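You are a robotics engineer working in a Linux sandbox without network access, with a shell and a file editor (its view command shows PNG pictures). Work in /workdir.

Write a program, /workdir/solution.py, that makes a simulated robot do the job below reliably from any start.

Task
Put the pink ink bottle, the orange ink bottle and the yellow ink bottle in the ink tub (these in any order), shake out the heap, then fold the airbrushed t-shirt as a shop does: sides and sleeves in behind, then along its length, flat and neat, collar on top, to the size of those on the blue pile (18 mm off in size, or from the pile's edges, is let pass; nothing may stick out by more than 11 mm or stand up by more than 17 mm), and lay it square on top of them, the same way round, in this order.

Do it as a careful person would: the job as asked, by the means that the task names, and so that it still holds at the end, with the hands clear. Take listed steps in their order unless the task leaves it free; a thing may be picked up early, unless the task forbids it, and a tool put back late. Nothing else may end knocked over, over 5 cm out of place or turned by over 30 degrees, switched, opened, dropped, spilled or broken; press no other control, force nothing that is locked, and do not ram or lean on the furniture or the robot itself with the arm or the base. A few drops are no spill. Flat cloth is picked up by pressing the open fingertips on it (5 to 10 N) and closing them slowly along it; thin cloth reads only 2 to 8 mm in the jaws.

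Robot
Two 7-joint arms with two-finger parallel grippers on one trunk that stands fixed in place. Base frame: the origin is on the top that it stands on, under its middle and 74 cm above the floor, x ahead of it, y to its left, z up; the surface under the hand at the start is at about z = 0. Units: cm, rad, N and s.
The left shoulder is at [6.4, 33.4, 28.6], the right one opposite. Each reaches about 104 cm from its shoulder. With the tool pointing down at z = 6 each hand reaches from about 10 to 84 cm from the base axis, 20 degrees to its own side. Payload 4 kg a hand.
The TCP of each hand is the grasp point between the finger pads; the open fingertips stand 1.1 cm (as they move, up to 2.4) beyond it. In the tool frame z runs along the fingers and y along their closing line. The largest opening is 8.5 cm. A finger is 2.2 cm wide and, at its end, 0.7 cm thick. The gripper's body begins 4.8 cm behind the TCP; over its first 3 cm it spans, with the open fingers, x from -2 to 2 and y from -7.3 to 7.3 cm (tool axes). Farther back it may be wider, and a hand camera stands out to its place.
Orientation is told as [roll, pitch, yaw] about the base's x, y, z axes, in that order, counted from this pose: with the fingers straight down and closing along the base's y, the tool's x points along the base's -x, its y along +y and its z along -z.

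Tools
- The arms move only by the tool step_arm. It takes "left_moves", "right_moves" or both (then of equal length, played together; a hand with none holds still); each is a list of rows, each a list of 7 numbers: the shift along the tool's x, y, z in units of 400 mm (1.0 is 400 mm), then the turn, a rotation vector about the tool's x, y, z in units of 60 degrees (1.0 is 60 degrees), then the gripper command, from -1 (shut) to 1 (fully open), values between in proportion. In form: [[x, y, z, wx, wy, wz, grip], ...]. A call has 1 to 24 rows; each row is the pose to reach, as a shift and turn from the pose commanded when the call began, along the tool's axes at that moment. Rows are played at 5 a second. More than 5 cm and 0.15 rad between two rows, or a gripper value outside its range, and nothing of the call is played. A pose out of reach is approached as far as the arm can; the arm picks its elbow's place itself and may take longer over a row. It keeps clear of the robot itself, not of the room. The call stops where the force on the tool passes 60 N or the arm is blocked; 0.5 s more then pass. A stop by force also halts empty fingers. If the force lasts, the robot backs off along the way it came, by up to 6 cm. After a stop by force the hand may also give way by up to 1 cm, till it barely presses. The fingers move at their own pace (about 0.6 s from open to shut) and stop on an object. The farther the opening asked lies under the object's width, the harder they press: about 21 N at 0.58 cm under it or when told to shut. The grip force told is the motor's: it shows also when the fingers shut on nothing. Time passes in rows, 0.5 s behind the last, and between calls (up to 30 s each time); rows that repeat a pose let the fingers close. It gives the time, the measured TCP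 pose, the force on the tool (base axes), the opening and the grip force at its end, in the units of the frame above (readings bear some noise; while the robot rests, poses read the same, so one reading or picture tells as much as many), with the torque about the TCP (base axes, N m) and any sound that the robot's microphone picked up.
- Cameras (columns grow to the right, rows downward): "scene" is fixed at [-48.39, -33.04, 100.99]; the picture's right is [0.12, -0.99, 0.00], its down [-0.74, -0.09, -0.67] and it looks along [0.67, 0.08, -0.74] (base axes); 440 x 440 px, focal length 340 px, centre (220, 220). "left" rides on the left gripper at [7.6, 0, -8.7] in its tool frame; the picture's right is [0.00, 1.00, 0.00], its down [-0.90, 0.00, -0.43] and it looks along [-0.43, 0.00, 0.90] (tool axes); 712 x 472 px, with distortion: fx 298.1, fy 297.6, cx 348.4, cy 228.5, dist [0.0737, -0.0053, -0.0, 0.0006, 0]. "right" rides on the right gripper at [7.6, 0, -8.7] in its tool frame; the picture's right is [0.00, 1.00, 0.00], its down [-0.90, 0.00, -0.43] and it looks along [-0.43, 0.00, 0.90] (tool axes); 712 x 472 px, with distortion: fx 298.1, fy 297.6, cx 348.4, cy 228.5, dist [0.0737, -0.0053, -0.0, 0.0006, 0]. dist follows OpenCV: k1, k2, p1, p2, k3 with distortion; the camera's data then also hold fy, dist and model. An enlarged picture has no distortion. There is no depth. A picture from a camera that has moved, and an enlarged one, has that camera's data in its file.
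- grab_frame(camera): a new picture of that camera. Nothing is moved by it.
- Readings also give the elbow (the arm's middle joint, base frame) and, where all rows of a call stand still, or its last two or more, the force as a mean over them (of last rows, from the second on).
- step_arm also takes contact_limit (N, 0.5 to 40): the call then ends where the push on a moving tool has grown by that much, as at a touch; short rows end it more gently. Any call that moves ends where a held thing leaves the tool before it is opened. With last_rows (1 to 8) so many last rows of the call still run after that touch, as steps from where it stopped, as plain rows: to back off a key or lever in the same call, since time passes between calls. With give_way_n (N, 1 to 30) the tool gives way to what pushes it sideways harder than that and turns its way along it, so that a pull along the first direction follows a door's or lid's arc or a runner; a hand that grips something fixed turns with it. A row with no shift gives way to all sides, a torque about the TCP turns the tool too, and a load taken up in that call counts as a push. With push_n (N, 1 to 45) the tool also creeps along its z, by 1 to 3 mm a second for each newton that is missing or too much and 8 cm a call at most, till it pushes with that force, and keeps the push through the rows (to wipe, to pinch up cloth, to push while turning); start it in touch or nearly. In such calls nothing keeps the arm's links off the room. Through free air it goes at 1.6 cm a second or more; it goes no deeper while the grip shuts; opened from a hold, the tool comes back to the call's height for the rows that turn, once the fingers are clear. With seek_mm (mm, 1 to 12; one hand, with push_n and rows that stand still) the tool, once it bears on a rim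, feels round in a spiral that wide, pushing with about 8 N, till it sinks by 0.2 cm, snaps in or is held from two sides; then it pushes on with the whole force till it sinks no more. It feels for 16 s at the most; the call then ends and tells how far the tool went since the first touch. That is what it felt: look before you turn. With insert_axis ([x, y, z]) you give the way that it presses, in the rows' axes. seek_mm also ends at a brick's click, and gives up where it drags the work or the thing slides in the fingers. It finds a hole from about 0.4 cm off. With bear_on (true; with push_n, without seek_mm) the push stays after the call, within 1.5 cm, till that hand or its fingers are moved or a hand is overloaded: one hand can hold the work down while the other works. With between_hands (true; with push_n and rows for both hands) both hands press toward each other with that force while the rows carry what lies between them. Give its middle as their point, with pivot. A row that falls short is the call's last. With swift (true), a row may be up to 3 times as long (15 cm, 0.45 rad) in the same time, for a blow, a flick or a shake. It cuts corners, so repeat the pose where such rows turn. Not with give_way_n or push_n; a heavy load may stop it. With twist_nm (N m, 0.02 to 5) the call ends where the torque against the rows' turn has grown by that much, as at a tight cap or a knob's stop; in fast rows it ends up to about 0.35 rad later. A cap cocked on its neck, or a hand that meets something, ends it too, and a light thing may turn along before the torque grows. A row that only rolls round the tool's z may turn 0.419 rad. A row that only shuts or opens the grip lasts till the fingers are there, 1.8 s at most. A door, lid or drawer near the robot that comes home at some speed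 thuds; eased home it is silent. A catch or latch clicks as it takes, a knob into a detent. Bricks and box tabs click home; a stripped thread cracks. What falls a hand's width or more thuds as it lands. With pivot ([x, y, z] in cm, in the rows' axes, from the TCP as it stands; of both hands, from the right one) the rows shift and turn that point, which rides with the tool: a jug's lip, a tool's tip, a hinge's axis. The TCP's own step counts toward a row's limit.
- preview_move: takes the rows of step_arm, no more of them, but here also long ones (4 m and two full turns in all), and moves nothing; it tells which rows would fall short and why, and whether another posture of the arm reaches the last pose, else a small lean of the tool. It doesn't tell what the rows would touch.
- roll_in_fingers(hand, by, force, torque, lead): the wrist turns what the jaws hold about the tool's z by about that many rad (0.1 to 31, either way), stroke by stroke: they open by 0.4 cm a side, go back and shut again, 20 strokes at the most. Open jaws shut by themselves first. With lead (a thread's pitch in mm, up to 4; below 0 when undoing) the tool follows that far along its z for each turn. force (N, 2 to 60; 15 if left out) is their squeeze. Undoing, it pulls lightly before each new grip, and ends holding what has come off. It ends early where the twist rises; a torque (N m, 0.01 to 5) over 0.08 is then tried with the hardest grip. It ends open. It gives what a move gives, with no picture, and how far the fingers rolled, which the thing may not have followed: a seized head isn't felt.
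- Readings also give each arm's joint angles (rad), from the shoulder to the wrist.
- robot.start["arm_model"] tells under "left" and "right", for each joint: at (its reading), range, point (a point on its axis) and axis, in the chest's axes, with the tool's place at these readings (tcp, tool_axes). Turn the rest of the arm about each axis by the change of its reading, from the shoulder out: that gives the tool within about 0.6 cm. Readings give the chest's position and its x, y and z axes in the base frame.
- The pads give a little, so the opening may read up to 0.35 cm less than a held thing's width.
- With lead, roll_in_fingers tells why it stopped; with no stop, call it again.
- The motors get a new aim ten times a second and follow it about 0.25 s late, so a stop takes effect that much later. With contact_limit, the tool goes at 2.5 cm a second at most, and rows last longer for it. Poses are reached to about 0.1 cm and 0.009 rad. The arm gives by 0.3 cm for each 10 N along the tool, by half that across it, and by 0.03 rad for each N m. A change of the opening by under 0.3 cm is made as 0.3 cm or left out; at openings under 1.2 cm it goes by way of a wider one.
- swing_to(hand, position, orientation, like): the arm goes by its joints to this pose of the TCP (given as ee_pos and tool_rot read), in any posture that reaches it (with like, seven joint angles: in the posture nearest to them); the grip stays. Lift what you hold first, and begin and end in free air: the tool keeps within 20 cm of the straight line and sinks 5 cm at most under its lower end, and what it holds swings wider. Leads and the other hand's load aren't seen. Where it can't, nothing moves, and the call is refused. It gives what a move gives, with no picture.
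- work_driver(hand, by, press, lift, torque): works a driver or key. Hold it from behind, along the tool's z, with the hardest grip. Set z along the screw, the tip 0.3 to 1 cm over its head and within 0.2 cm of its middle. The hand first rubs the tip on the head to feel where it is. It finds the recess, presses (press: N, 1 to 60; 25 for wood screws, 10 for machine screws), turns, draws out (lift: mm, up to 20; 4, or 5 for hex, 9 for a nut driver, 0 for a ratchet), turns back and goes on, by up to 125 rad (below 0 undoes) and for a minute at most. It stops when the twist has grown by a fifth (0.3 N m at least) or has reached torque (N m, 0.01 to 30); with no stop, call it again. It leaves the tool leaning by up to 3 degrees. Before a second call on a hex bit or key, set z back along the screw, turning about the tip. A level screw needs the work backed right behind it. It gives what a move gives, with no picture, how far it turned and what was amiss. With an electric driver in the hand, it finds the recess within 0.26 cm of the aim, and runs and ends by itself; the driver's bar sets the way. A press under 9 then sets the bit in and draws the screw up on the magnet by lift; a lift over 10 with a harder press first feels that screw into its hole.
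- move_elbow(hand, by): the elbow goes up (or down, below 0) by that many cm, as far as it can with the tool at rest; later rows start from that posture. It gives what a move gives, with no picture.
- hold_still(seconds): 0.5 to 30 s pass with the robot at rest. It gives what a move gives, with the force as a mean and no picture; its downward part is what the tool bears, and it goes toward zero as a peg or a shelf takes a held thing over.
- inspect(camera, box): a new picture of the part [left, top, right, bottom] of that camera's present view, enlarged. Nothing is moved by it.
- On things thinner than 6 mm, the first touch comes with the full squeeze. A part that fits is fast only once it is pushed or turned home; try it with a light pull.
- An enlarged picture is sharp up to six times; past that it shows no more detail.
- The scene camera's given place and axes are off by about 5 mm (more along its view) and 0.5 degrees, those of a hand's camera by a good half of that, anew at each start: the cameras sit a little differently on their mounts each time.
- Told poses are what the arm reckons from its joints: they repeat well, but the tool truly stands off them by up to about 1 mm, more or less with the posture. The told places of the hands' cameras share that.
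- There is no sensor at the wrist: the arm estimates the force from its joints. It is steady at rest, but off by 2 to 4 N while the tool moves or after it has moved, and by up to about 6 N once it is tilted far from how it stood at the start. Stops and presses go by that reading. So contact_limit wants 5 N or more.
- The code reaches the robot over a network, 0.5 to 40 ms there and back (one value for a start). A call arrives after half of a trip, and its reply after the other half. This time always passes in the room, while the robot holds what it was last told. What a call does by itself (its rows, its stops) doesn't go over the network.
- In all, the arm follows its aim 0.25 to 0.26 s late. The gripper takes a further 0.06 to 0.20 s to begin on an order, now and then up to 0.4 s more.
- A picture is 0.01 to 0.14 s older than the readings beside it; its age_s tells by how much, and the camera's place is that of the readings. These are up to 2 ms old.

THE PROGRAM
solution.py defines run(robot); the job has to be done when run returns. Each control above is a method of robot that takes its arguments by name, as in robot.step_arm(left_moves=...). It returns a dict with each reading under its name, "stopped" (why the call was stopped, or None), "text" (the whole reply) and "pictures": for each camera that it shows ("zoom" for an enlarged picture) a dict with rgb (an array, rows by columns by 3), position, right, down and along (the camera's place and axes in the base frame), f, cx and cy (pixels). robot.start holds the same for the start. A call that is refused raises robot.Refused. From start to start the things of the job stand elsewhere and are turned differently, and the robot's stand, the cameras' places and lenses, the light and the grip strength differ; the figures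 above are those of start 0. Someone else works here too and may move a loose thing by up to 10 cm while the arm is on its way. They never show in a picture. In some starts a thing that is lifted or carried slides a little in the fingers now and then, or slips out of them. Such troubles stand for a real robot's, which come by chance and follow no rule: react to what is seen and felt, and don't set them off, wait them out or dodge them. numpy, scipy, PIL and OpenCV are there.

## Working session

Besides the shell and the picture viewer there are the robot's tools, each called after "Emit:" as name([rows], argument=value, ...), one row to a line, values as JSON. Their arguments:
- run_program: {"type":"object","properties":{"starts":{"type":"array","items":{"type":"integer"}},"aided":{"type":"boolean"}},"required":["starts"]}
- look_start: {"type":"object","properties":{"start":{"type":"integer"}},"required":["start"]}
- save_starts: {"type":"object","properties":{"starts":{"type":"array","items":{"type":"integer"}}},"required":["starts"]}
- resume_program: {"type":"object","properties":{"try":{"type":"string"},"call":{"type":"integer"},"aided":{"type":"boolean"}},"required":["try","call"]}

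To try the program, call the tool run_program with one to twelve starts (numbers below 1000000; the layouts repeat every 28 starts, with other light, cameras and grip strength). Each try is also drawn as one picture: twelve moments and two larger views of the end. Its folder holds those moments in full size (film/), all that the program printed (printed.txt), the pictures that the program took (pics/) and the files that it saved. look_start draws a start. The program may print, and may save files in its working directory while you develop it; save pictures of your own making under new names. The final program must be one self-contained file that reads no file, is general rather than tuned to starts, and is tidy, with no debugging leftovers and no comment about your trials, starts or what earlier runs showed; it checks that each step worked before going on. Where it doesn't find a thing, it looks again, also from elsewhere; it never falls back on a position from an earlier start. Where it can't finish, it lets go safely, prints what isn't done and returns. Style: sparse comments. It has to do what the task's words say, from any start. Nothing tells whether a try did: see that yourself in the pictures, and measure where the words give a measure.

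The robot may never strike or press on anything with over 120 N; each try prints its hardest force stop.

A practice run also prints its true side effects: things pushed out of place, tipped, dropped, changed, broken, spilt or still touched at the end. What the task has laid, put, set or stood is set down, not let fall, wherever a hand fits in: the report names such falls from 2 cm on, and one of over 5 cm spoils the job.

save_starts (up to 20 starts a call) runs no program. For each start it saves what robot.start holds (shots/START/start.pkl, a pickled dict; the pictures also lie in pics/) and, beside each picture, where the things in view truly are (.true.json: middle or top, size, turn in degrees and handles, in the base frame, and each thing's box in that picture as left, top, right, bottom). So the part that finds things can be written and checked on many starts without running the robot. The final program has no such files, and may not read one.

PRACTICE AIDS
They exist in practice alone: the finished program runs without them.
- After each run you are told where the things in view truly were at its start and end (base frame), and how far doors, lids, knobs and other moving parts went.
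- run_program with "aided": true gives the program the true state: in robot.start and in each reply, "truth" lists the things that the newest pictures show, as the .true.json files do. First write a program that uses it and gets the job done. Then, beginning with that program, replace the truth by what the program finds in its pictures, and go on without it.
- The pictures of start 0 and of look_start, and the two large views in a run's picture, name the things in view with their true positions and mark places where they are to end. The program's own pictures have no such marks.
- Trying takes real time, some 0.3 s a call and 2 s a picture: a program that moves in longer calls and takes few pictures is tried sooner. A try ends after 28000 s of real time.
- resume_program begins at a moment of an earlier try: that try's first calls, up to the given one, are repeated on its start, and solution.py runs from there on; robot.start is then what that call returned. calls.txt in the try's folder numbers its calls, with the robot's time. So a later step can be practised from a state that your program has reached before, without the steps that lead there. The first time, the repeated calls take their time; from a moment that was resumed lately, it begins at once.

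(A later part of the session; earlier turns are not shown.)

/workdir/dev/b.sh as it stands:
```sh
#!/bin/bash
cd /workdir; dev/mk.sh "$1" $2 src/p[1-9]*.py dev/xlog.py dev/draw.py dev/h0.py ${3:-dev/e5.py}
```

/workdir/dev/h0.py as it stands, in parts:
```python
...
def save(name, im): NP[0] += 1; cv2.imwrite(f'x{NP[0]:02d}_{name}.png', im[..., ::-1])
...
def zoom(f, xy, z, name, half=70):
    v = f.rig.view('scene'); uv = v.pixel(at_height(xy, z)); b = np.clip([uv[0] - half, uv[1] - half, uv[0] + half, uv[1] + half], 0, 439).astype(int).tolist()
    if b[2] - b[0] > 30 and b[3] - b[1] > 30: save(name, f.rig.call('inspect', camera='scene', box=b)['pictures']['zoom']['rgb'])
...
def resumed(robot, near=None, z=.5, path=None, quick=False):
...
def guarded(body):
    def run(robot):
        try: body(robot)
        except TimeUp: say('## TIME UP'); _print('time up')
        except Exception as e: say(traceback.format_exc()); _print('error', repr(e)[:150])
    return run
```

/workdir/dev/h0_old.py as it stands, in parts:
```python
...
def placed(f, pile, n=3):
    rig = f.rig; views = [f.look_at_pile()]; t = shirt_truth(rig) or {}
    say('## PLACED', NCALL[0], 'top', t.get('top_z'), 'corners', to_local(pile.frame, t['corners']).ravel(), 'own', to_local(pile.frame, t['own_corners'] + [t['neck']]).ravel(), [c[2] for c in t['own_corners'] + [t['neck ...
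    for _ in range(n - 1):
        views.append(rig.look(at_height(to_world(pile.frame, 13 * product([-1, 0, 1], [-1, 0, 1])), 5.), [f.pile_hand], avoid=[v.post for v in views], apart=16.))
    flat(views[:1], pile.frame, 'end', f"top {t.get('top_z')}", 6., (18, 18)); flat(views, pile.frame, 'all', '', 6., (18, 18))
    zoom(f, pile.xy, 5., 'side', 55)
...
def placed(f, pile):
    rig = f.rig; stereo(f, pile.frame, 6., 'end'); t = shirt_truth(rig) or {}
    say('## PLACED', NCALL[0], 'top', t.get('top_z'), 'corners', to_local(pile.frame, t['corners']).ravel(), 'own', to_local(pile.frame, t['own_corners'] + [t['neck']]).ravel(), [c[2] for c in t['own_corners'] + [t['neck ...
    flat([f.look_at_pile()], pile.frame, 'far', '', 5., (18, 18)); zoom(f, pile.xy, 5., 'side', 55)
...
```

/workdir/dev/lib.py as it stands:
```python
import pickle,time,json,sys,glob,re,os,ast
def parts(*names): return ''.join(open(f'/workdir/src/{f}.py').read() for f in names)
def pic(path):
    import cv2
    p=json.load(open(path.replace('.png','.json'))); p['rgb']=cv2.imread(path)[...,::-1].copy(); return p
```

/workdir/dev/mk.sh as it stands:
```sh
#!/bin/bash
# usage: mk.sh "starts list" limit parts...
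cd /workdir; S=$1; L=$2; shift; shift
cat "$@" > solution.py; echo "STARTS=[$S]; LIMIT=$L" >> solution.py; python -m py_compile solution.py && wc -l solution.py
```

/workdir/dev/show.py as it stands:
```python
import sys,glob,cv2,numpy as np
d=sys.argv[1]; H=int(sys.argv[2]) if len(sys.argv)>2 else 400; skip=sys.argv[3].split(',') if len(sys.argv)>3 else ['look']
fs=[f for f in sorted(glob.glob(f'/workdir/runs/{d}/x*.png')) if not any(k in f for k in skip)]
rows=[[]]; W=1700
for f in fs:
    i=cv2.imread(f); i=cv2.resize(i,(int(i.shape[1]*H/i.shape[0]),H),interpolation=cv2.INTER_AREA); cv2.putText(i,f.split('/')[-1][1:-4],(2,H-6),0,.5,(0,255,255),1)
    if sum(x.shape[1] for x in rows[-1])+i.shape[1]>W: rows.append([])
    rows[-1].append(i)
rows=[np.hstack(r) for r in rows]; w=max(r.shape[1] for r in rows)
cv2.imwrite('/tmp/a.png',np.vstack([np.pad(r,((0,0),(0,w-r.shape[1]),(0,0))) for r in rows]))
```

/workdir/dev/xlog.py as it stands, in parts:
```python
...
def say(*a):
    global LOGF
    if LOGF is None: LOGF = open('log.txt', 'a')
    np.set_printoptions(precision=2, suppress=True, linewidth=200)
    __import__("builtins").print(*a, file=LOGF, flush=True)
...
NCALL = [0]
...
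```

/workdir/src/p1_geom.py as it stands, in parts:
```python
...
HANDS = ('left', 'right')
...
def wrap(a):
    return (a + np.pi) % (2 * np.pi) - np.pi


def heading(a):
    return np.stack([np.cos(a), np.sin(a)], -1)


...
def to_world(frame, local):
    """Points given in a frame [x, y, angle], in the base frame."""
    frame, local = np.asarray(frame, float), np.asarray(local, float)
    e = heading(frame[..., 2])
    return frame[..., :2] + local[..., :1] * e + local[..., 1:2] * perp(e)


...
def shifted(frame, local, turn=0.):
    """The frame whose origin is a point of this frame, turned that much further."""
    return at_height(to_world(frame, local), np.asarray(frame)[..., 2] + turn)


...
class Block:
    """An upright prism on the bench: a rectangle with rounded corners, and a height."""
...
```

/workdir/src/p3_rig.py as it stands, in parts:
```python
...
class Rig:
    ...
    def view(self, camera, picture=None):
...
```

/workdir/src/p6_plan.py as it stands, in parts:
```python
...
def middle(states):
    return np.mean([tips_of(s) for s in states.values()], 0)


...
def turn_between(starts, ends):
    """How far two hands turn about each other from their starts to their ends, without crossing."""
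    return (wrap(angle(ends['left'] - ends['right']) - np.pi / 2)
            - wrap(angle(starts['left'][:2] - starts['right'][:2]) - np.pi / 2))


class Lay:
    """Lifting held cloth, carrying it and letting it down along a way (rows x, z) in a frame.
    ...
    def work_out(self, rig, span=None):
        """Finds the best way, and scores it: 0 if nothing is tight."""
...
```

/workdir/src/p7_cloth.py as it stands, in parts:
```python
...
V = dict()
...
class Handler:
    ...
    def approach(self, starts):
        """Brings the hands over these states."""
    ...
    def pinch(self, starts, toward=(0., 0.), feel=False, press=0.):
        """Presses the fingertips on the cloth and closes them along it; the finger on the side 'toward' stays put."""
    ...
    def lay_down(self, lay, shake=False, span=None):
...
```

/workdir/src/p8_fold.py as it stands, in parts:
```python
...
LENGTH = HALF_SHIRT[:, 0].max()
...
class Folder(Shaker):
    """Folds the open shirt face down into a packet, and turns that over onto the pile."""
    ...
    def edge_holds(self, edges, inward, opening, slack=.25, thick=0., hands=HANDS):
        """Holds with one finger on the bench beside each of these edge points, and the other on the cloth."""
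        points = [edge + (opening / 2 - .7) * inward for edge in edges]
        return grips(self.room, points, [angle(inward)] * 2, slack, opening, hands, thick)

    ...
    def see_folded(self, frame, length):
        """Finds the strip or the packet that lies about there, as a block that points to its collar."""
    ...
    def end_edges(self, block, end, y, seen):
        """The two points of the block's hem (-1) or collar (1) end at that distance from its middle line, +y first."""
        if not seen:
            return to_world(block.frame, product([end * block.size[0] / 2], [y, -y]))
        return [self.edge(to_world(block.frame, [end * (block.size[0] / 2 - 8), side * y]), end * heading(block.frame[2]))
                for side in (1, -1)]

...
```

View /workdir/runs/023_start24/film.png

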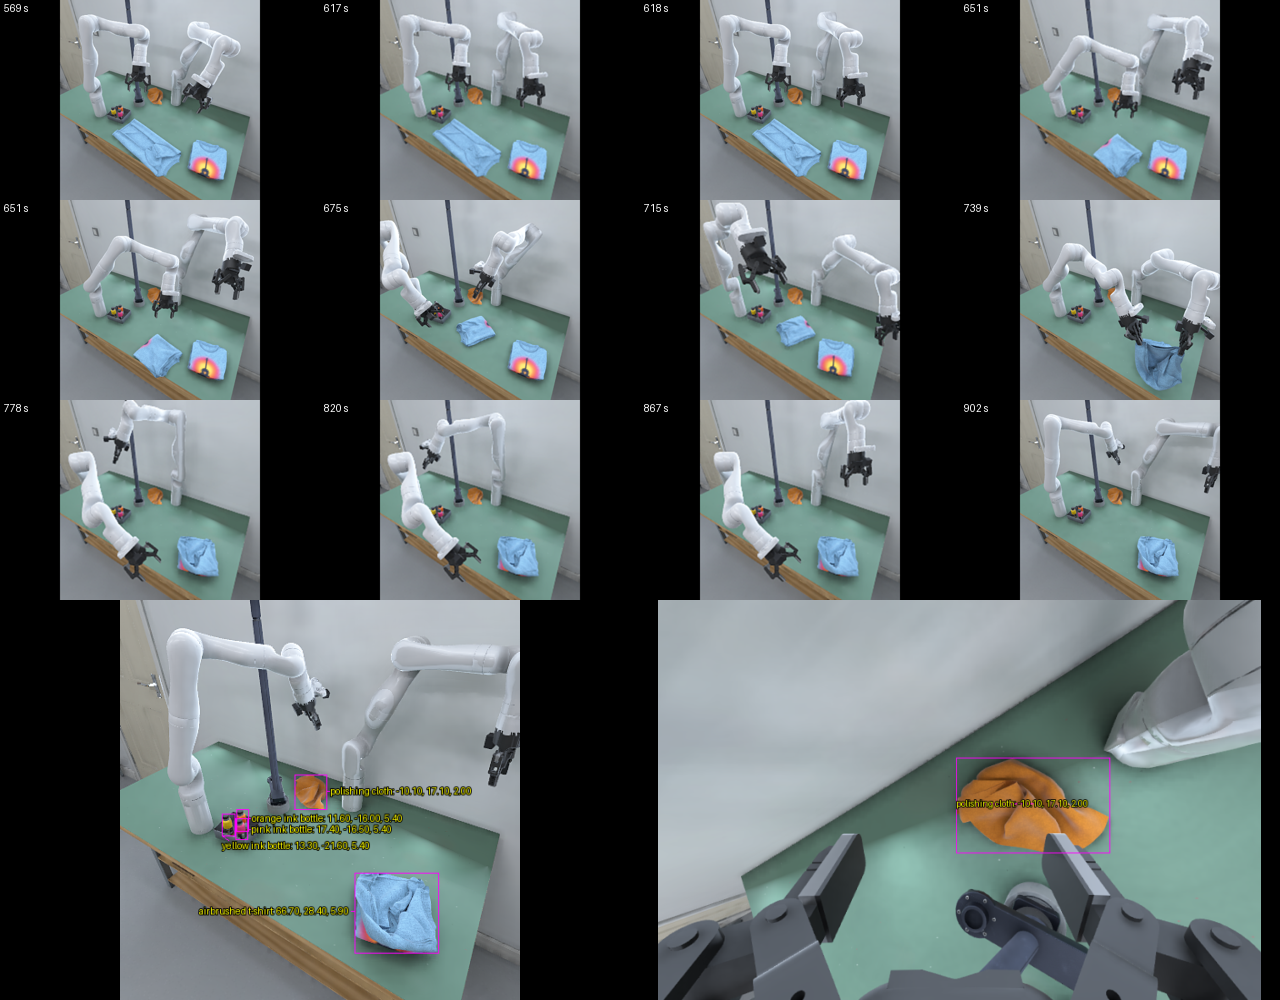

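```bash
cd /workdir; python dev/show.py 023_start24 420; sed -n 50,72p runs/023_start24/calls.txt | cut -c1-260; grep -v '^##' runs/023_start24/log.txt | sed -n 52,70p | cut -c1-330
```

```text
50 103.2 s grab_frame
51 104.5 s step_arm
52 106.6 s step_arm
53 109.8 s step_arm
54 109.8 s grab_frame
55 117.1 s step_arm
56 117.2 s grab_frame
57 117.2 s grab_frame
58 122.0 s step_arm
59 125.1 s swing_to
60 125.2 s grab_frame
61 126.3 s step_arm
62 127.7 s step_arm
63 135.0 s step_arm
64 135.8 s step_arm
65 140.1 s step_arm
66 143.2 s step_arm
67 143.2 s grab_frame
68 147.8 s step_arm
69 151.5 s step_arm
70 154.5 s step_arm
71 154.6 s grab_frame
72 154.6 s grab_frame
[52 t=710.0 R=384] grab  {'camera': 'right'} 
[53 t=714.7 R=390] step 8  |r [70.45, -5.71, 61.95] F[1.7, -2.1, 1.1] w8.53 e[20, -29, 68] 
[54 t=718.2 R=394] step 13  |l [46.77, -0.05, 11.75] F[-0.5, -0.6, -0.2] w5.62 e[29, 9, 54] 
[55 t=720.3 R=397] step 5  |l [47.76, 17.49, 21.83] F[-1.3, -0.2, -0.2] w7.63 e[16, 27, 69] 
[56 t=721.5 R=399] step 2  |l [48.13, 24.46, 26.01] F[0.4, 1.0, -1.6] w8.53 e[10, 33, 70] 
[57 t=725.2 R=404] step 15  |r [29.71, -4.23, 11.9] F[2.2, -2.9, -0.1] w5.65 e[20, -28, 68] 
[58 t=727.5 R=406] swin  {'hand': 'right'} |r [29.73, -4.26, 11.89] F[1.4, -2.9, 0.3] w5.65 e[18, -25, 68] 
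[59 t=729.6 R=409] step 7  |l [46.83, -0.08, 11.93] F[-0.5, 0.2, -0.3] w5.62 e[29, 9, 54] 
[60 t=729.6 R=410] grab  {'camera': 'left'} 
[61 t=730.8 R=415] step 3  |l [46.92, -0.08, 4.17] F[0.6, -0.6, -0.1] w5.62 e[31, 7, 51] |r [29.76, -4.36, 4.21] F[1.8, -2.6, -0.3] w5.65 e[28, -24, 63] 
[62 t=733.8 R=451] step 12  |l [46.37, 2.14, 2.72] F[-0.1, -1.6, 12.6] w0.86 e[31, 8, 51] |r [29.98, -2.0, 2.66] F[-0.5, -8.9, 18.9] w0.79 e[30, -22, 62] 
[63 t=734.5 R=462] step 1  |l [46.23, 2.53, 3.72] F[-0.9, 0.1, -0.7] w0.79 e[31, 8, 52] |r [29.91, -1.79, 3.73] F[-0.6, -2.8, -1.2] w0.65 e[28, -22, 63] 
[64 t=739.2 R=515] step 19  |l [78.35, 29.29, 29.19] F[1.5, 1.6, 0.0] w0.76 e[39, 34, 55] |r [69.43, 12.69, 29.39] F[2.8, -2.5, 2.0] w0.61 e[28, -12, 58] 
[65 t=739.2 R=517] grab  {'camera': 'scene'} 
[66 t=739.2 R=518] insp  {'camera': 'scene', 'box': [224, 288, 374, 438]} 
[67 t=742.5 R=547] step 12  |l [60.19, 39.65, 7.81] F[1.7, 1.1, 1.8] w0.76 e[32, 45, 59] |r [51.64, 23.7, 8.0] F[0.6, -1.6, 0.4] w0.61 e[20, 3, 46] 
[68 t=745.6 R=562] step 10  |l [54.82, 42.51, 17.19] F[0.7, 1.8, 0.4] w8.5 e[25, 43, 65] |r [46.73, 27.11, 17.06] F[1.2, -2.1, 0.5] w8.53 e[18, 3, 48] 
[69 t=748.0 R=565] step 5  |r [34.07, 10.78, 25.97] F[1.3, -2.9, 0.2] w8.53 e[9, -21, 69] 
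[70 t=750.6 R=567] step 10  |l [58.11, 33.03, 49.94] F[-0.3, -0.2, -1.1] w8.5 e[16, 34, 69] 
```

View /tmp/a.png

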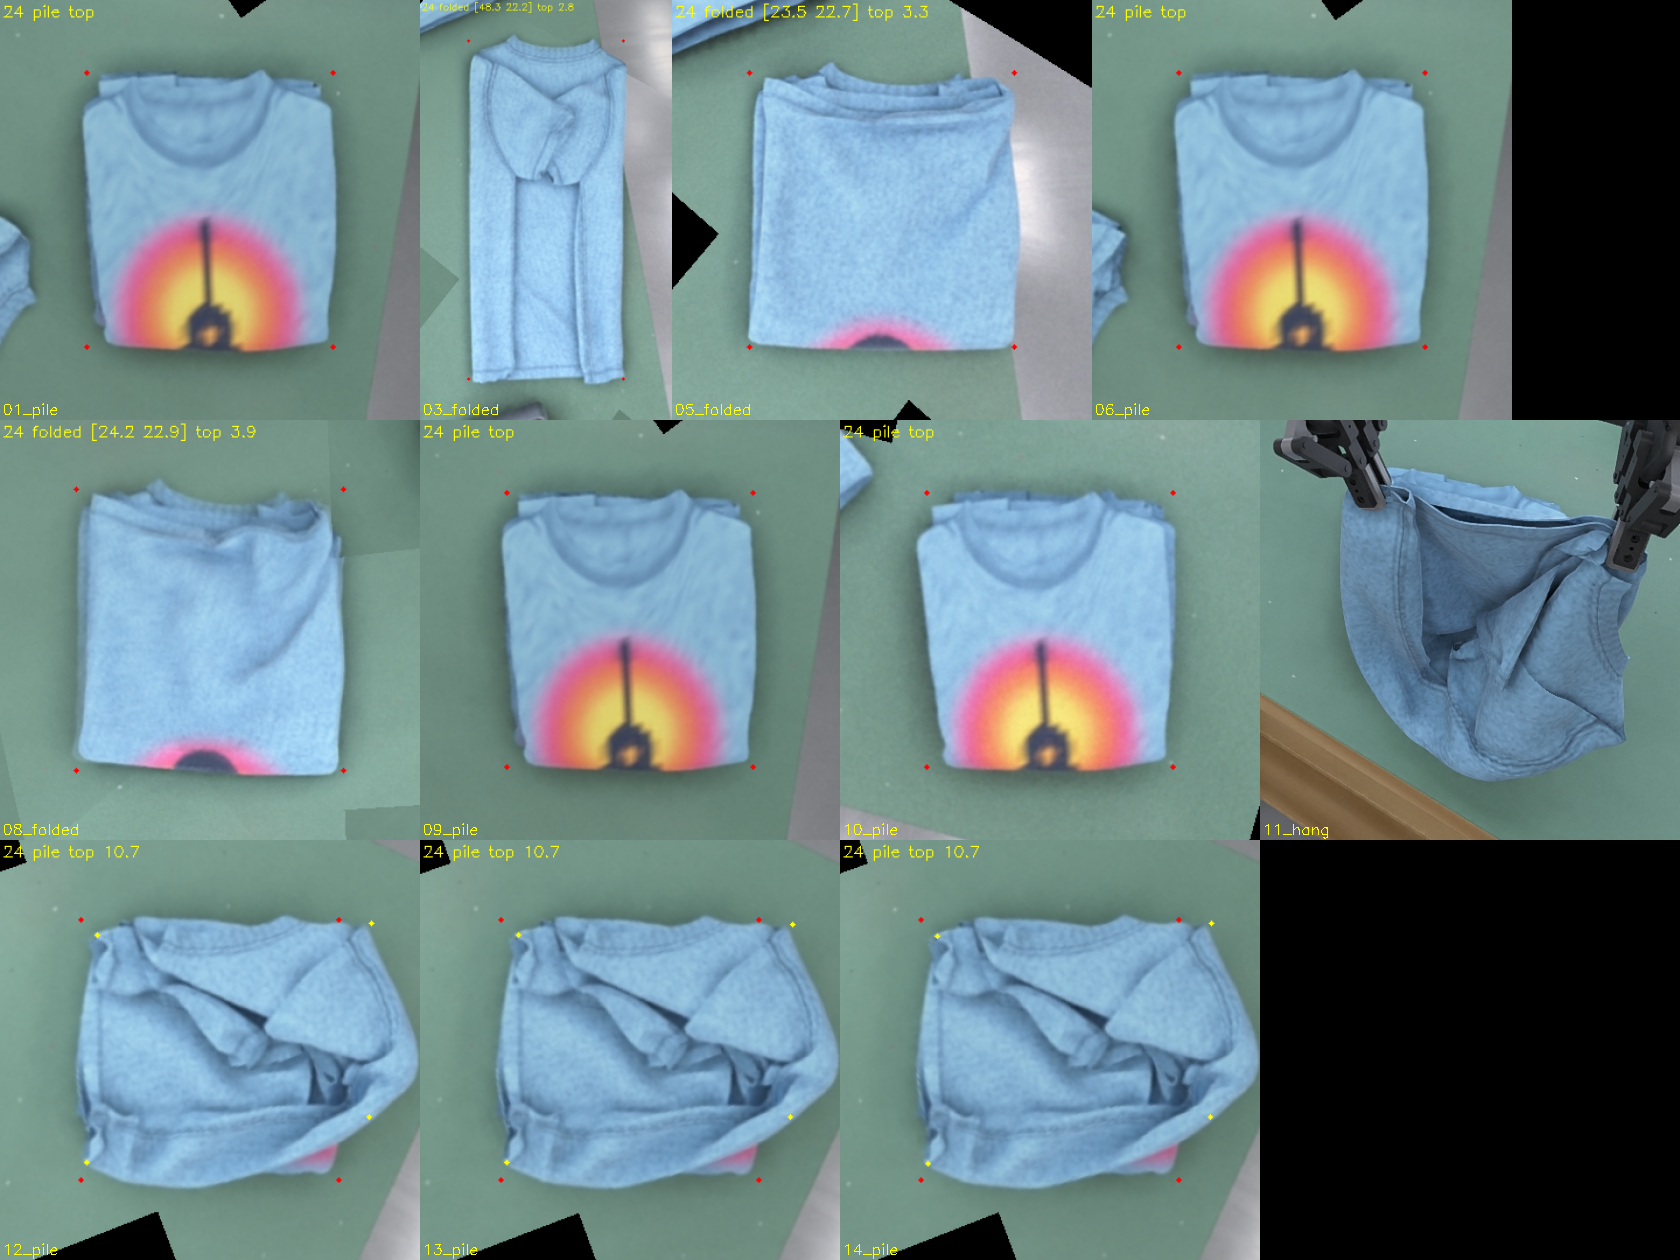

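```bash
cd /workdir; for r in runs/01[2-9]* runs/02*; do echo $r $(ls $r | grep -c png); done; cat dev/e11.py dev/e10.py | head -120
```

```text
runs/012_start24 8
runs/013_start24 13
runs/014_start24 7
runs/015_start24 9
runs/016_start24 4
runs/017_start24 11
runs/018_start24 19
runs/019_start24 2
runs/020_start24 1
runs/021_start24 11
runs/022_start24 7
runs/023_start24 15
def run(robot):
    try:
        Folder.look = lambda s, *n: None
        f = resumed(robot, None); rig = f.rig; h = 'left'
        def show():
            say('Q', rig.reading[h + '_joint angles'], rig.reading[h + '_elbow'], rig.room.wall_gap(np.array(rig.reading[h + '_elbow'])), posture(h, rig.aim[h])[0], rig.aim[h])
        show(); goal = state([34.1, 52.2], 26., .6, [.1, .1]); rows = rig.script(h).to({h: goal})
        b, sl = follow(h, rig.reading[h + '_joint angles'], rows[h]); say(rig.room.wall_gap(b[:, 4]), sl, rig.margin(rows, drift=True), rig.margin(rows))
        for r in rows[h]: rig.play({h: r[None]}); show()
        save('s', rig.view('scene').rgb)
    except Exception as e:
        say(traceback.format_exc()); print('error', repr(e)[:150])
def _hang2(self):
    a = self.rig.aim; zoom(self, middle(a), max(a['left'][2], a['right'][2]) - 10, 'hang', 70)
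Folder.hanging = _hang2
def dragged(s, f0, f1, n=6):
    frames = np.linspace(f0, f1, n); k = np.repeat(s[None], n, 0); turn = frames[:, 2] - f0[2]
    k[:, :2] = to_world(frames, to_local(f0, s[:2])); k[:, 3] += turn; k[:, 4:6] = to_world(at_height(np.zeros((n, 2)), turn), s[4:6]); return k
def one_drag(f, f0, f1, z, push=None, opening=8., hands=HANDS):
    rig = f.rig; opts = []
    for hand in hands:
        for yaw, lean in product(azimuth(hand, f0[:2]) + np.arange(-2.4, 2.5, .3), np.arange(-.45, .5, .15)):
            L = lean * heading(yaw); s = state(f0[:2] - tip_length(opening) * L, z + tip_length(opening) * np.cos(lean) + .9 * abs(np.sin(lean)), yaw, L, opening)
            k = dragged(s, f0, f1); opts.append((min(rig.room.margin(hand, k, ignore=('pile',)).min(), 5) - 7 * abs(lean) - .3 * abs(k[3, 3] - azimuth(hand, s)), hand, k))
    sc, hand, k = max(opts, key=lambda o: o[0]); say('drag', sc, hand, k[0], k[-1])
    f.approach({hand: k[0]}); rig.play(rig.script(hand).to({hand: changed(k[0], (0, 0, 1.6))}).by((0, 0, -1.6), step=.5).wait(1))
    if push:
        rig.play(rig.script(hand).wait(6), push_n=push); k[:, 2] = rig.aim[hand][2] - .03 * push
    rig.play(rig.script(hand).to({hand: k}, 1.5, .1)); rig.play(rig.script(hand).by((0, 0, 9), opening=OPEN))
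def run(robot):
    try:
        V.update(top_opening=4.2, top_y=2., top_step=1.6, top_press=.3, top_stroke=3.)
        frame = np.array([45.93, -.48, .58]); f = resumed(robot, to_world(frame, product([-5, 28], [-14, 14]))); rig = f.rig
        packet = f.measure(frame, 24.)
        pile = f.see_pile(); f.room.things['pile'] = Block(pile.frame, pile.size - 8, pile.height)
        goal = packet.frame + [*(-17 * heading(packet.frame[2] + .25)), .7]
        goal[:2] += 4 * perp(heading(packet.frame[2])); one_drag(f, packet.frame, goal, 1., 8)
        frame = np.array([*to_world(goal, [-12, 0]), goal[2]]); f.look(to_world(frame, product([-5, 28], [-14, 14]))); packet = f.measure(frame, 24.); stereo(f, packet.frame, 2., 'dragged')
        say('## CP', NCALL[0], goal, packet.frame); assert abs(packet.frame[2] - goal[2]) < .15
        f.onto_pile(f.plan_onto_pile(packet, pile), packet); placed(f, pile); say('## CP', NCALL[0])
        goal = pile.frame + [*(-6 * perp(heading(pile.frame[2]))), 0]
        one_drag(f, pile.frame, goal, 5.6, 12); placed(f, Block(goal, pile.size, pile.height))
    except Exception as e:
        say(traceback.format_exc()); print('error', repr(e)[:150])
```

```bash
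cd /workdir; ls runs/012_start24 runs/015_start24 runs/016_start24 runs/017_start24 runs/018_start24 | grep -v pkl | tr '\n' ' '; python dev/show.py 012_start24 380; cp /tmp/a.png /tmp/b.png; python dev/show.py 015_start24 380; cp /tmp/a.png /tmp/c.png; python dev/show.py 018_start24 380
```

```text
runs/012_start24: calls.txt film film.png log.txt pics printed.txt solution.py x01_look.png x02_f2.png x03_pile.png x04_hang.png x05_end.png x06_all.png x07_side.png  runs/015_start24: calls.txt film film.png log.txt pics printed.txt solution.py x01_look.png x02_pressed.png x03_look.png x04_dragged.png x05_hang.png x06_end.png x07_far.png x08_side.png  runs/016_start24: calls.txt film film.png log.txt pics printed.txt solution.py x01_look.png x02_look.png x03_dragged.png  runs/017_start24: calls.txt film film.png log.txt pics printed.txt solution.py x01_look.png x02_look.png x03_dragged.png x04_hang.png x05_end.png x06_far.png x07_side.png x08_end.png x09_far.png x10_side.png  runs/018_start24: calls.txt film film.png log.txt pics printed.txt solution.py x01_look.png x02_hang.png x03_look.png x04_f1.png x05_hang.png x06_look.png x07_f2.png x08_f2z.png x09_hang.png x10_look.png x11_f3.png x12_f3z.png x13_look.png x14_dragged.png x15_hang.png x16_end.png x17_far.png x18_side.png 
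```

View /tmp/b.png

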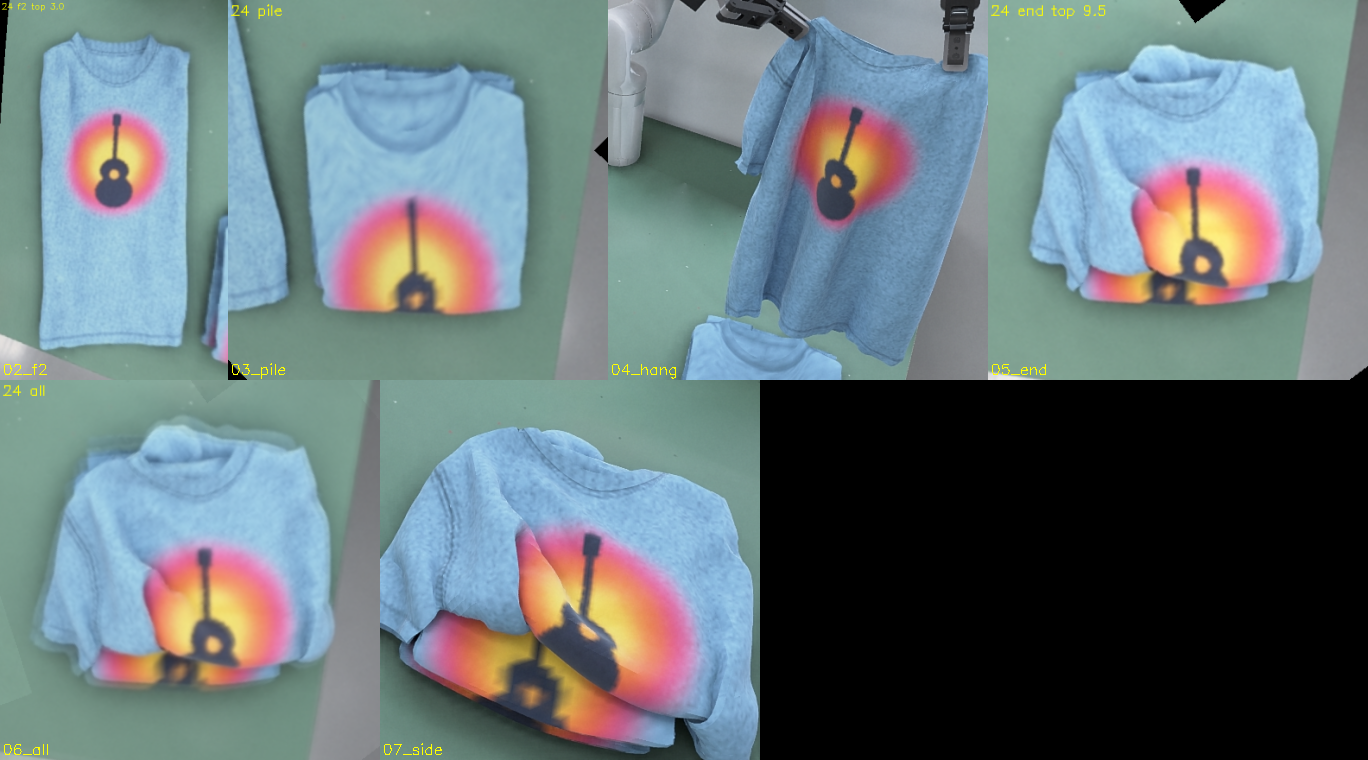

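View /tmp/c.png

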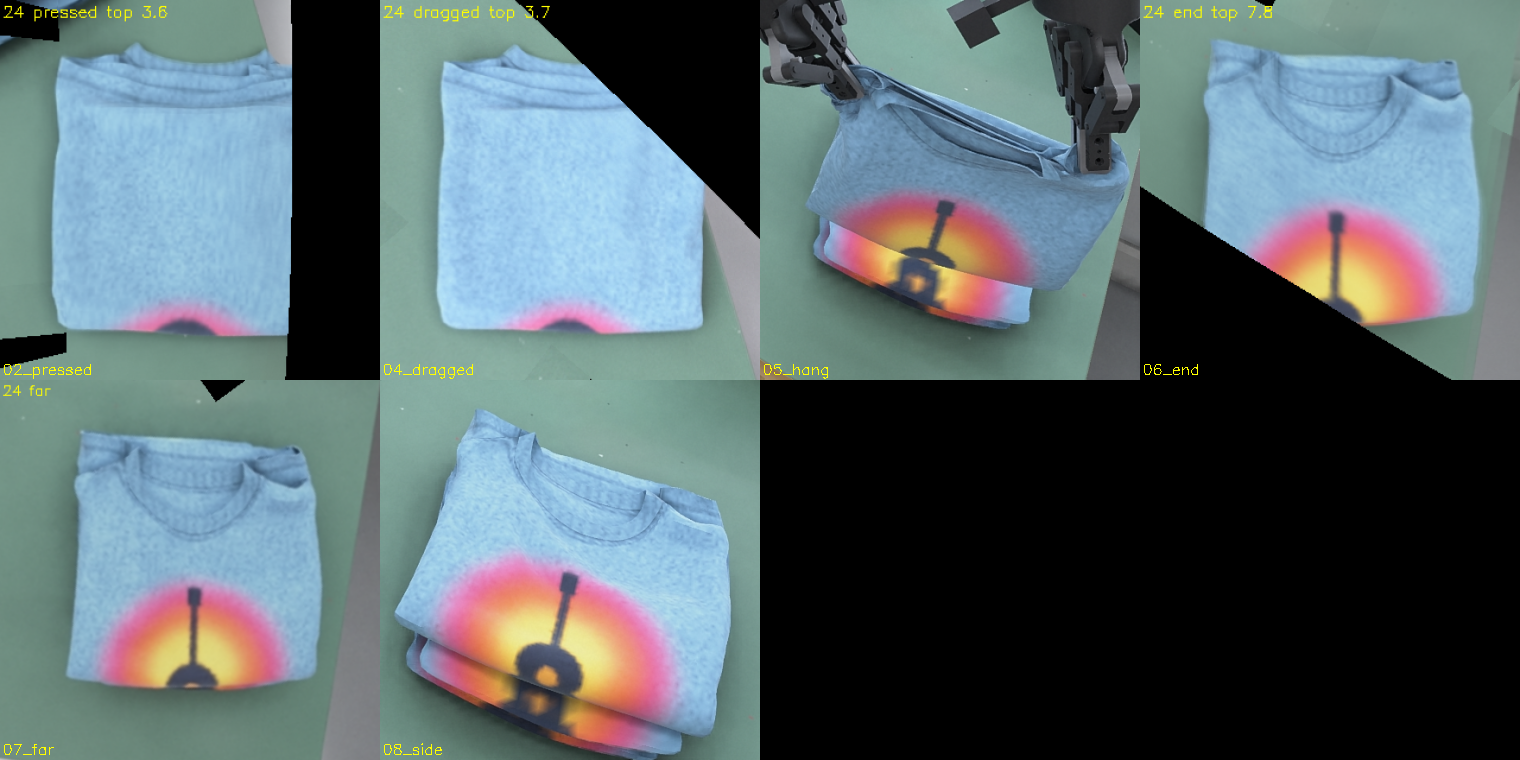

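View /tmp/a.png

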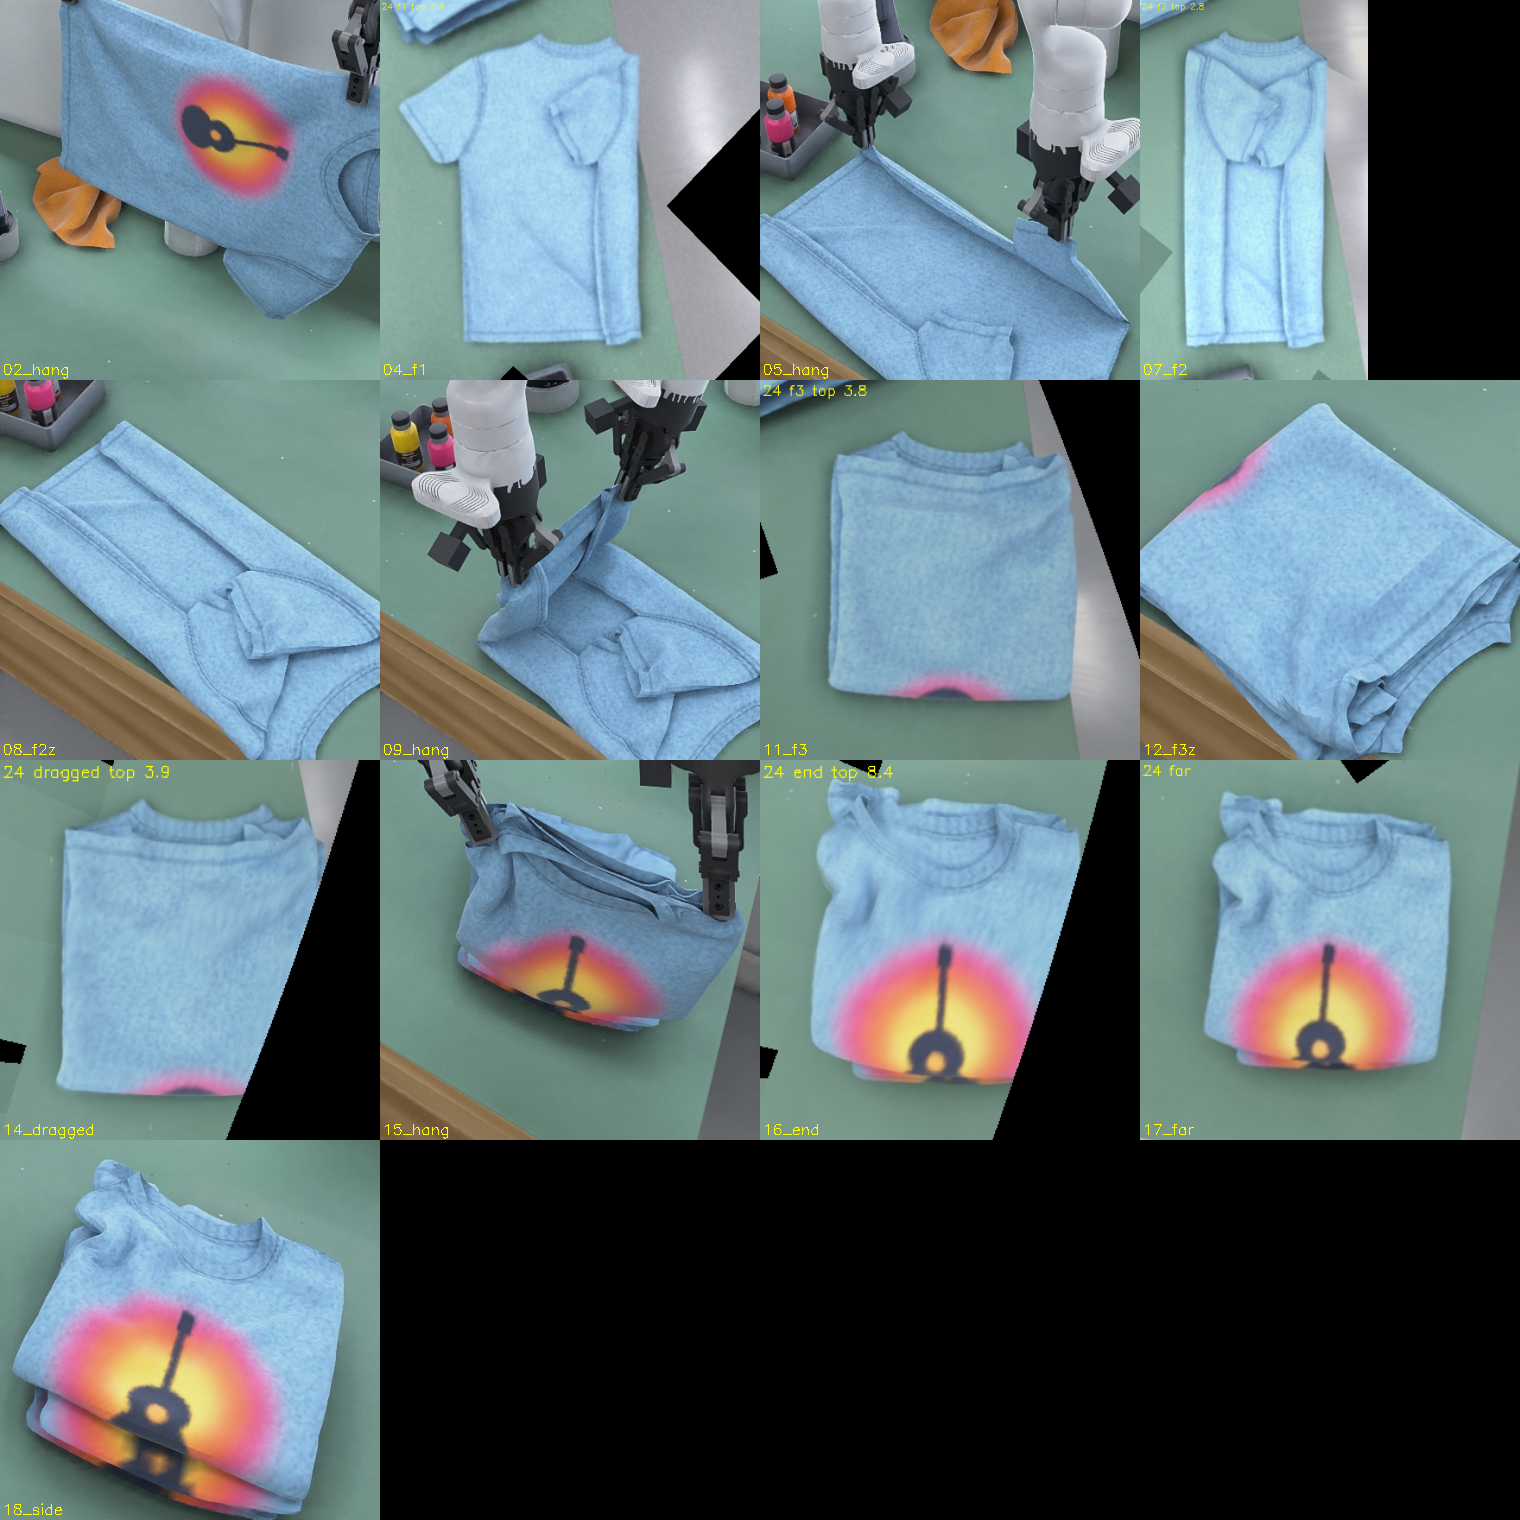

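```bash
cd /workdir; cat dev/xlog.py | head -70; cat dev/stereo.py; grep -n "def stereo" -A28 dev/h0_old.py; sed -n '262,268p;292,298p' runs/023_start24/calls.txt
```

```text
import time, json, pickle, traceback, sys
T0 = time.time()
LOGF = None
def say(*a):
    global LOGF
    if LOGF is None: LOGF = open('log.txt', 'a')
    np.set_printoptions(precision=2, suppress=True, linewidth=200)
    __import__("builtins").print(*a, file=LOGF, flush=True)
_call = Rig.call
NCALL = [0]
def _logged(self, tool, **a):
    r = _call(self, tool, **a); NCALL[0] += 1; l = self.reading
    n = max([len(v) for k, v in a.items() if k.endswith('_moves')] + [0])
    o = {k: v for k, v in a.items() if not k.endswith('_moves') and k not in ('like', 'orientation', 'position')}
    hs = [h for h in HANDS if h + '_moves' in a or a.get('hand') == h]
    say(f"[{NCALL[0]} t={l['t']:.1f} R={time.time()-T0:.0f}] {tool[:4]} {n or ''} {o or ''}", *[f"|{h[0]} {l[h+'_ee_pos']} F{l[h+'_force']} w{l[h+'_width']} e{np.round(l[h+'_elbow']).astype(int).tolist()}" for h in hs], ('STOP ' + r['stopped'][:110]) if r.get('stopped') else '')
    tx = r.get('text', '')
    if any(w in tx for w in ('short', 'sound', 'thud', 'reach')): say('   TEXT', ' | '.join(x for x in tx.split('\n') if any(w in x for w in ('short', 'sound', 'thud', 'reach')))[:300])
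    return r
Rig.call = _logged
def truth(rig, name):
    return [t for t in rig.reading.get('truth', []) if t['name'] == name]
def dump(name, obj):
    pickle.dump(obj, open(name + '.pkl', 'wb'))
import sys; sys.path.insert(0,'/workdir/dev')
from lib import *
exec(parts('p1_geom','p2_vision'))
def load(f):
    d=pickle.load(open(f,'rb')); vs=[]
    for v in d['views']:
        w=View(v,v['hand'],v['colour']); w.hiders=v['hiders']; vs.append(w)
    return d['frame'],vs
def sweep(frame,vs,z0,z1,size=(16,16),cell=.08,dz=.1,win=.55):
    local=product(np.arange(size[0],-size[0],-cell),np.arange(size[1],-size[1],-cell)).reshape(int(round(2*size[0]/cell)),-1,2); xy=to_world(frame,local)
    zs=np.arange(z0,z1,dz); G=lambda a,s:cv2.GaussianBlur(a,(0,0),s/cell); cost=[]
    grey=[np.log(v.rgb.astype(np.float32).sum(-1)+10) for v in vs]
    seen=[v.sees(at_height(xy,(z0+z1)/2)) for v in vs]
    for z in zs:
        P=at_height(xy,z); ims=[]
        for v,g in zip(vs,grey):
            uv=v.pixel(P).astype(np.float32); i=cv2.remap(g,uv[...,0],uv[...,1],cv2.INTER_CUBIC); i=G(i,.07)-G(i,.5); ims.append(i/np.sqrt(G(i*i,win)+1e-6))
        c=0;n=1e-6
        for a,b in itertools.combinations(range(len(vs)),2): m=seen[a]&seen[b]; c=c+G(ims[a]*ims[b],win)*m; n=n+m
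        cost.append(c/n)
    cost=np.array(cost); Z=zs[cost.argmax(0)]; C=cost.max(0)
    return local,ndimage.median_filter(Z,5),C,xy
def picture(frame,vs,z0,z1,base,size=(16,16)):
    local,Z,C,xy=sweep(frame,vs,z0,z1,size); v=vs[0]; uv=v.pixel(at_height(xy,Z)).astype(np.float32); o=cv2.remap(v.rgb,uv[...,0],uv[...,1],cv2.INTER_LINEAR)[...,::-1].copy()
    h=cv2.applyColorMap(np.clip((Z-base)/4.5*255,0,255).astype(np.uint8),cv2.COLORMAP_TURBO); h[C<.25]=0
    for i in range(25,Z.shape[0],50):
        for j in range(25,Z.shape[1],50):
            if C[i,j]>.25: cv2.putText(h,f'{Z[i,j]-base:.1f}',(j-12,i+4),0,.38,(255,255,255),1)
    return np.hstack([o,h])
if __name__=='__main__':
    ims=[]
    for a in sys.argv[1:]:
        f,base,*sz=a.split(':'); base=float(base); frame,vs=load('/workdir/runs/'+f+'.pkl'); print(f,len(vs),[v.position.round() for v in vs])
        ims.append(picture(frame,vs,-.5,base+6,base,(int(sz[0]),16) if sz else (16,16)))
    cv2.imwrite('/tmp/a.png',np.vstack(ims))
52:def stereo(f, frame, z, name, size=(16, 16)):
53-    rig = f.rig; best = None
54-    for hand in HANDS:
55-        az = azimuth(hand, frame[:2]); out, roll, up = product(np.arange(0, .9, .1), np.arange(-1.2, 1.3, .3), [24, 28, 32]).T
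56-        s = state(np.zeros((len(out), 2)), 0., az + roll, out[:, None] * heading(az)); axes = tool_axes(s)
57-        look = axes @ unit(CAMERA_AXES[2] - .3 * CAMERA_AXES[1]); s[:, :3] = at_height(frame[:2], z) - up[:, None] * look - axes @ CAMERA_AT
58-        side = np.pad(4.5 * axes[:, :, 1], ((0, 0), (0, 4))); m = np.min([rig.room.margin(hand, s + k * side) for k in (-1, 1)], 0)
59-        sc = np.minimum(m, 3) - 6 * (1 + look[:, 2]) - .1 * up - 9 * (s[:, 2] < z + 8) - .01 * rig.effort(hand, s); i = sc.argmax()
60-        if best is None or sc[i] > best[0]: best = sc[i], hand, s[i], side[i]
61-    _, hand, s, side = best; rig.travel(hand, s - side, sight=at_height(to_world(frame, 10 * product([-1, 0, 1], [-1, 0, 1])), z + 8)); views = []
62-    for k in (-1, 0, 1):
63-        if k > -1: rig.play(rig.script(hand).to({hand: s + k * side}).wait(1))
64-        views.append(rig.view(hand))
65-    t = shirt_truth(rig) or {}; flat([views[1], views[0], views[2]], frame, name, f"top {t.get('top_z')}", z, size)
66-def placed(f, pile):
67-    rig = f.rig; stereo(f, pile.frame, 6., 'end'); t = shirt_truth(rig) or {}
68-    say('## PLACED', NCALL[0], 'top', t.get('top_z'), 'corners', to_local(pile.frame, t['corners']).ravel(), 'own', to_local(pile.frame, t['own_corners'] + [t['neck']]).ravel(), [c[2] for c in t['own_corners'] + [t['neck']]], t['centre'][2], [(x['centre'], x['yaw']) for x in truth(rig, 'folded t-shirt')], pile.frame, pile.size)
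69-    flat([f.look_at_pile()], pile.frame, 'far', '', 5., (18, 18)); zoom(f, pile.xy, 5., 'side', 55)
70-def dragged(s, f0, f1, n=6):
71-    frames = np.linspace(f0, f1, n); k = np.repeat(s[None], n, 0); turn = frames[:, 2] - f0[2]
72-    k[:, :2] = to_world(frames, to_local(f0, s[:2])); k[:, 3] += turn; k[:, 4:6] = to_world(at_height(np.zeros((n, 2)), turn), s[4:6]); return k
73-def one_drag(f, f0, f1, z, push=None, opening=8., hands=HANDS):
74-    rig = f.rig; opts = []
75-    for hand in hands:
76-        for yaw, lean in product(azimuth(hand, f0[:2]) + np.arange(-2.4, 2.5, .3), np.arange(-.45, .5, .15)):
77-            L = lean * heading(yaw); s = state(f0[:2] - tip_length(opening) * L, z + tip_length(opening) * np.cos(lean) + .9 * abs(np.sin(lean)), yaw, L, opening)
78-            k = dragged(s, f0, f1); opts.append((min(rig.room.margin(hand, k, ignore=('pile',)).min(), 5) - 7 * abs(lean) - .3 * abs(k[3, 3] - azimuth(hand, s)), hand, k))
79-    sc, hand, k = max(opts, key=lambda o: o[0]); say('drag', sc, hand, k[0], k[-1])
80-    f.approach({hand: k[0]}); rig.play(rig.script(hand).to({hand: changed(k[0], (0, 0, 1.6))}).by((0, 0, -1.6), step=.5).wait(1))
262 649.0 s step_arm
263 651.0 s step_arm
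264 651.0 s grab_frame
265 651.1 s grab_frame
266 653.1 s step_arm
267 653.1 s grab_frame
268 656.1 s step_arm
292 705.9 s step_arm
293 708.3 s step_arm
294 710.0 s step_arm
295 710.0 s grab_frame
296 714.7 s step_arm
297 718.2 s step_arm
298 720.3 s step_arm
```

```bash
cd /workdir; sed -n 52,69p dev/h0_old.py | sed 's/flat(\[f.look_at_pile()\], pile.frame, .far., .., 5., (18, 18)); //' >> dev/h0.py
cat >> dev/h0.py <<'E'
def hand_pics(f, name):
    ims = [f.rig.view(h).rgb[130:400, 200:500] for h in HANDS]; save(name, np.hstack(ims))
def quick(robot, pile):
    Folder.plan_ahead = lambda s: None
    f = resumed(robot, quick=True); f.room.things['pile'] = f.reach.kept_free = f.work = f.home = pile; return f
E
cat > dev/e14.py <<'E'
def body(robot):
    pile = Block([62.75, 27.74, 2.63], [23.56, 21.09], 4.3); f = quick(robot, pile); rig = f.rig; V.update(hang_pics=1)
    packet = f.see_folded(np.array([35.56, 7.54, -1.29]), LENGTH / 2)
    along, y, opening = heading(packet.frame[2]), packet.size[1] / 2 - 2.6, 4.4
    edges = f.end_edges(packet, -1, y, True); drop = packet.size[0] - 2.5
    way = np.array([[-drop - 4, drop + 3], [-drop - 4, drop + .5], [-.85 * drop - 3, .85 * drop], [-.6 * drop - 2, .6 * drop], [-.3 * drop - 1, .3 * drop + 2], [-2, 4.4], [0, 3.8]]) + [0, pile.height - .2]
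    frame = shifted(pile.frame, [-pile.size[0] / 2 + 2.8, 0], np.pi); frame[2] = wrap(frame[2]); options = []
    for score, starts in f.edge_holds(edges, along, opening, .3, 1.):
        ends = {hand: to_world(frame, [0, side * y]) for hand, side in zip(starts, (1, -1))}
        lay = Lay(starts, frame, turn_between(starts, ends), drop + 1, way, .3, 3.); options.append((score + lay.work_out(rig), lay))
    score, lay = max(options, key=lambda o: o[0]); say('## plan', score, lay.turn, lay.starts)
    f.approach(lay.starts); say('## CP hover', NCALL[0])
    f.pinch(lay.starts, toward=along, press=.2); hand_pics(f, 'pinched'); zoom(f, middle(lay.starts), 2., 'pinched', 40)
    f.lay_down(lay); placed(f, pile)
run = guarded(body)
E
dev/b.sh 24 3000 dev/e14.py
```

```text
2680 solution.py
```

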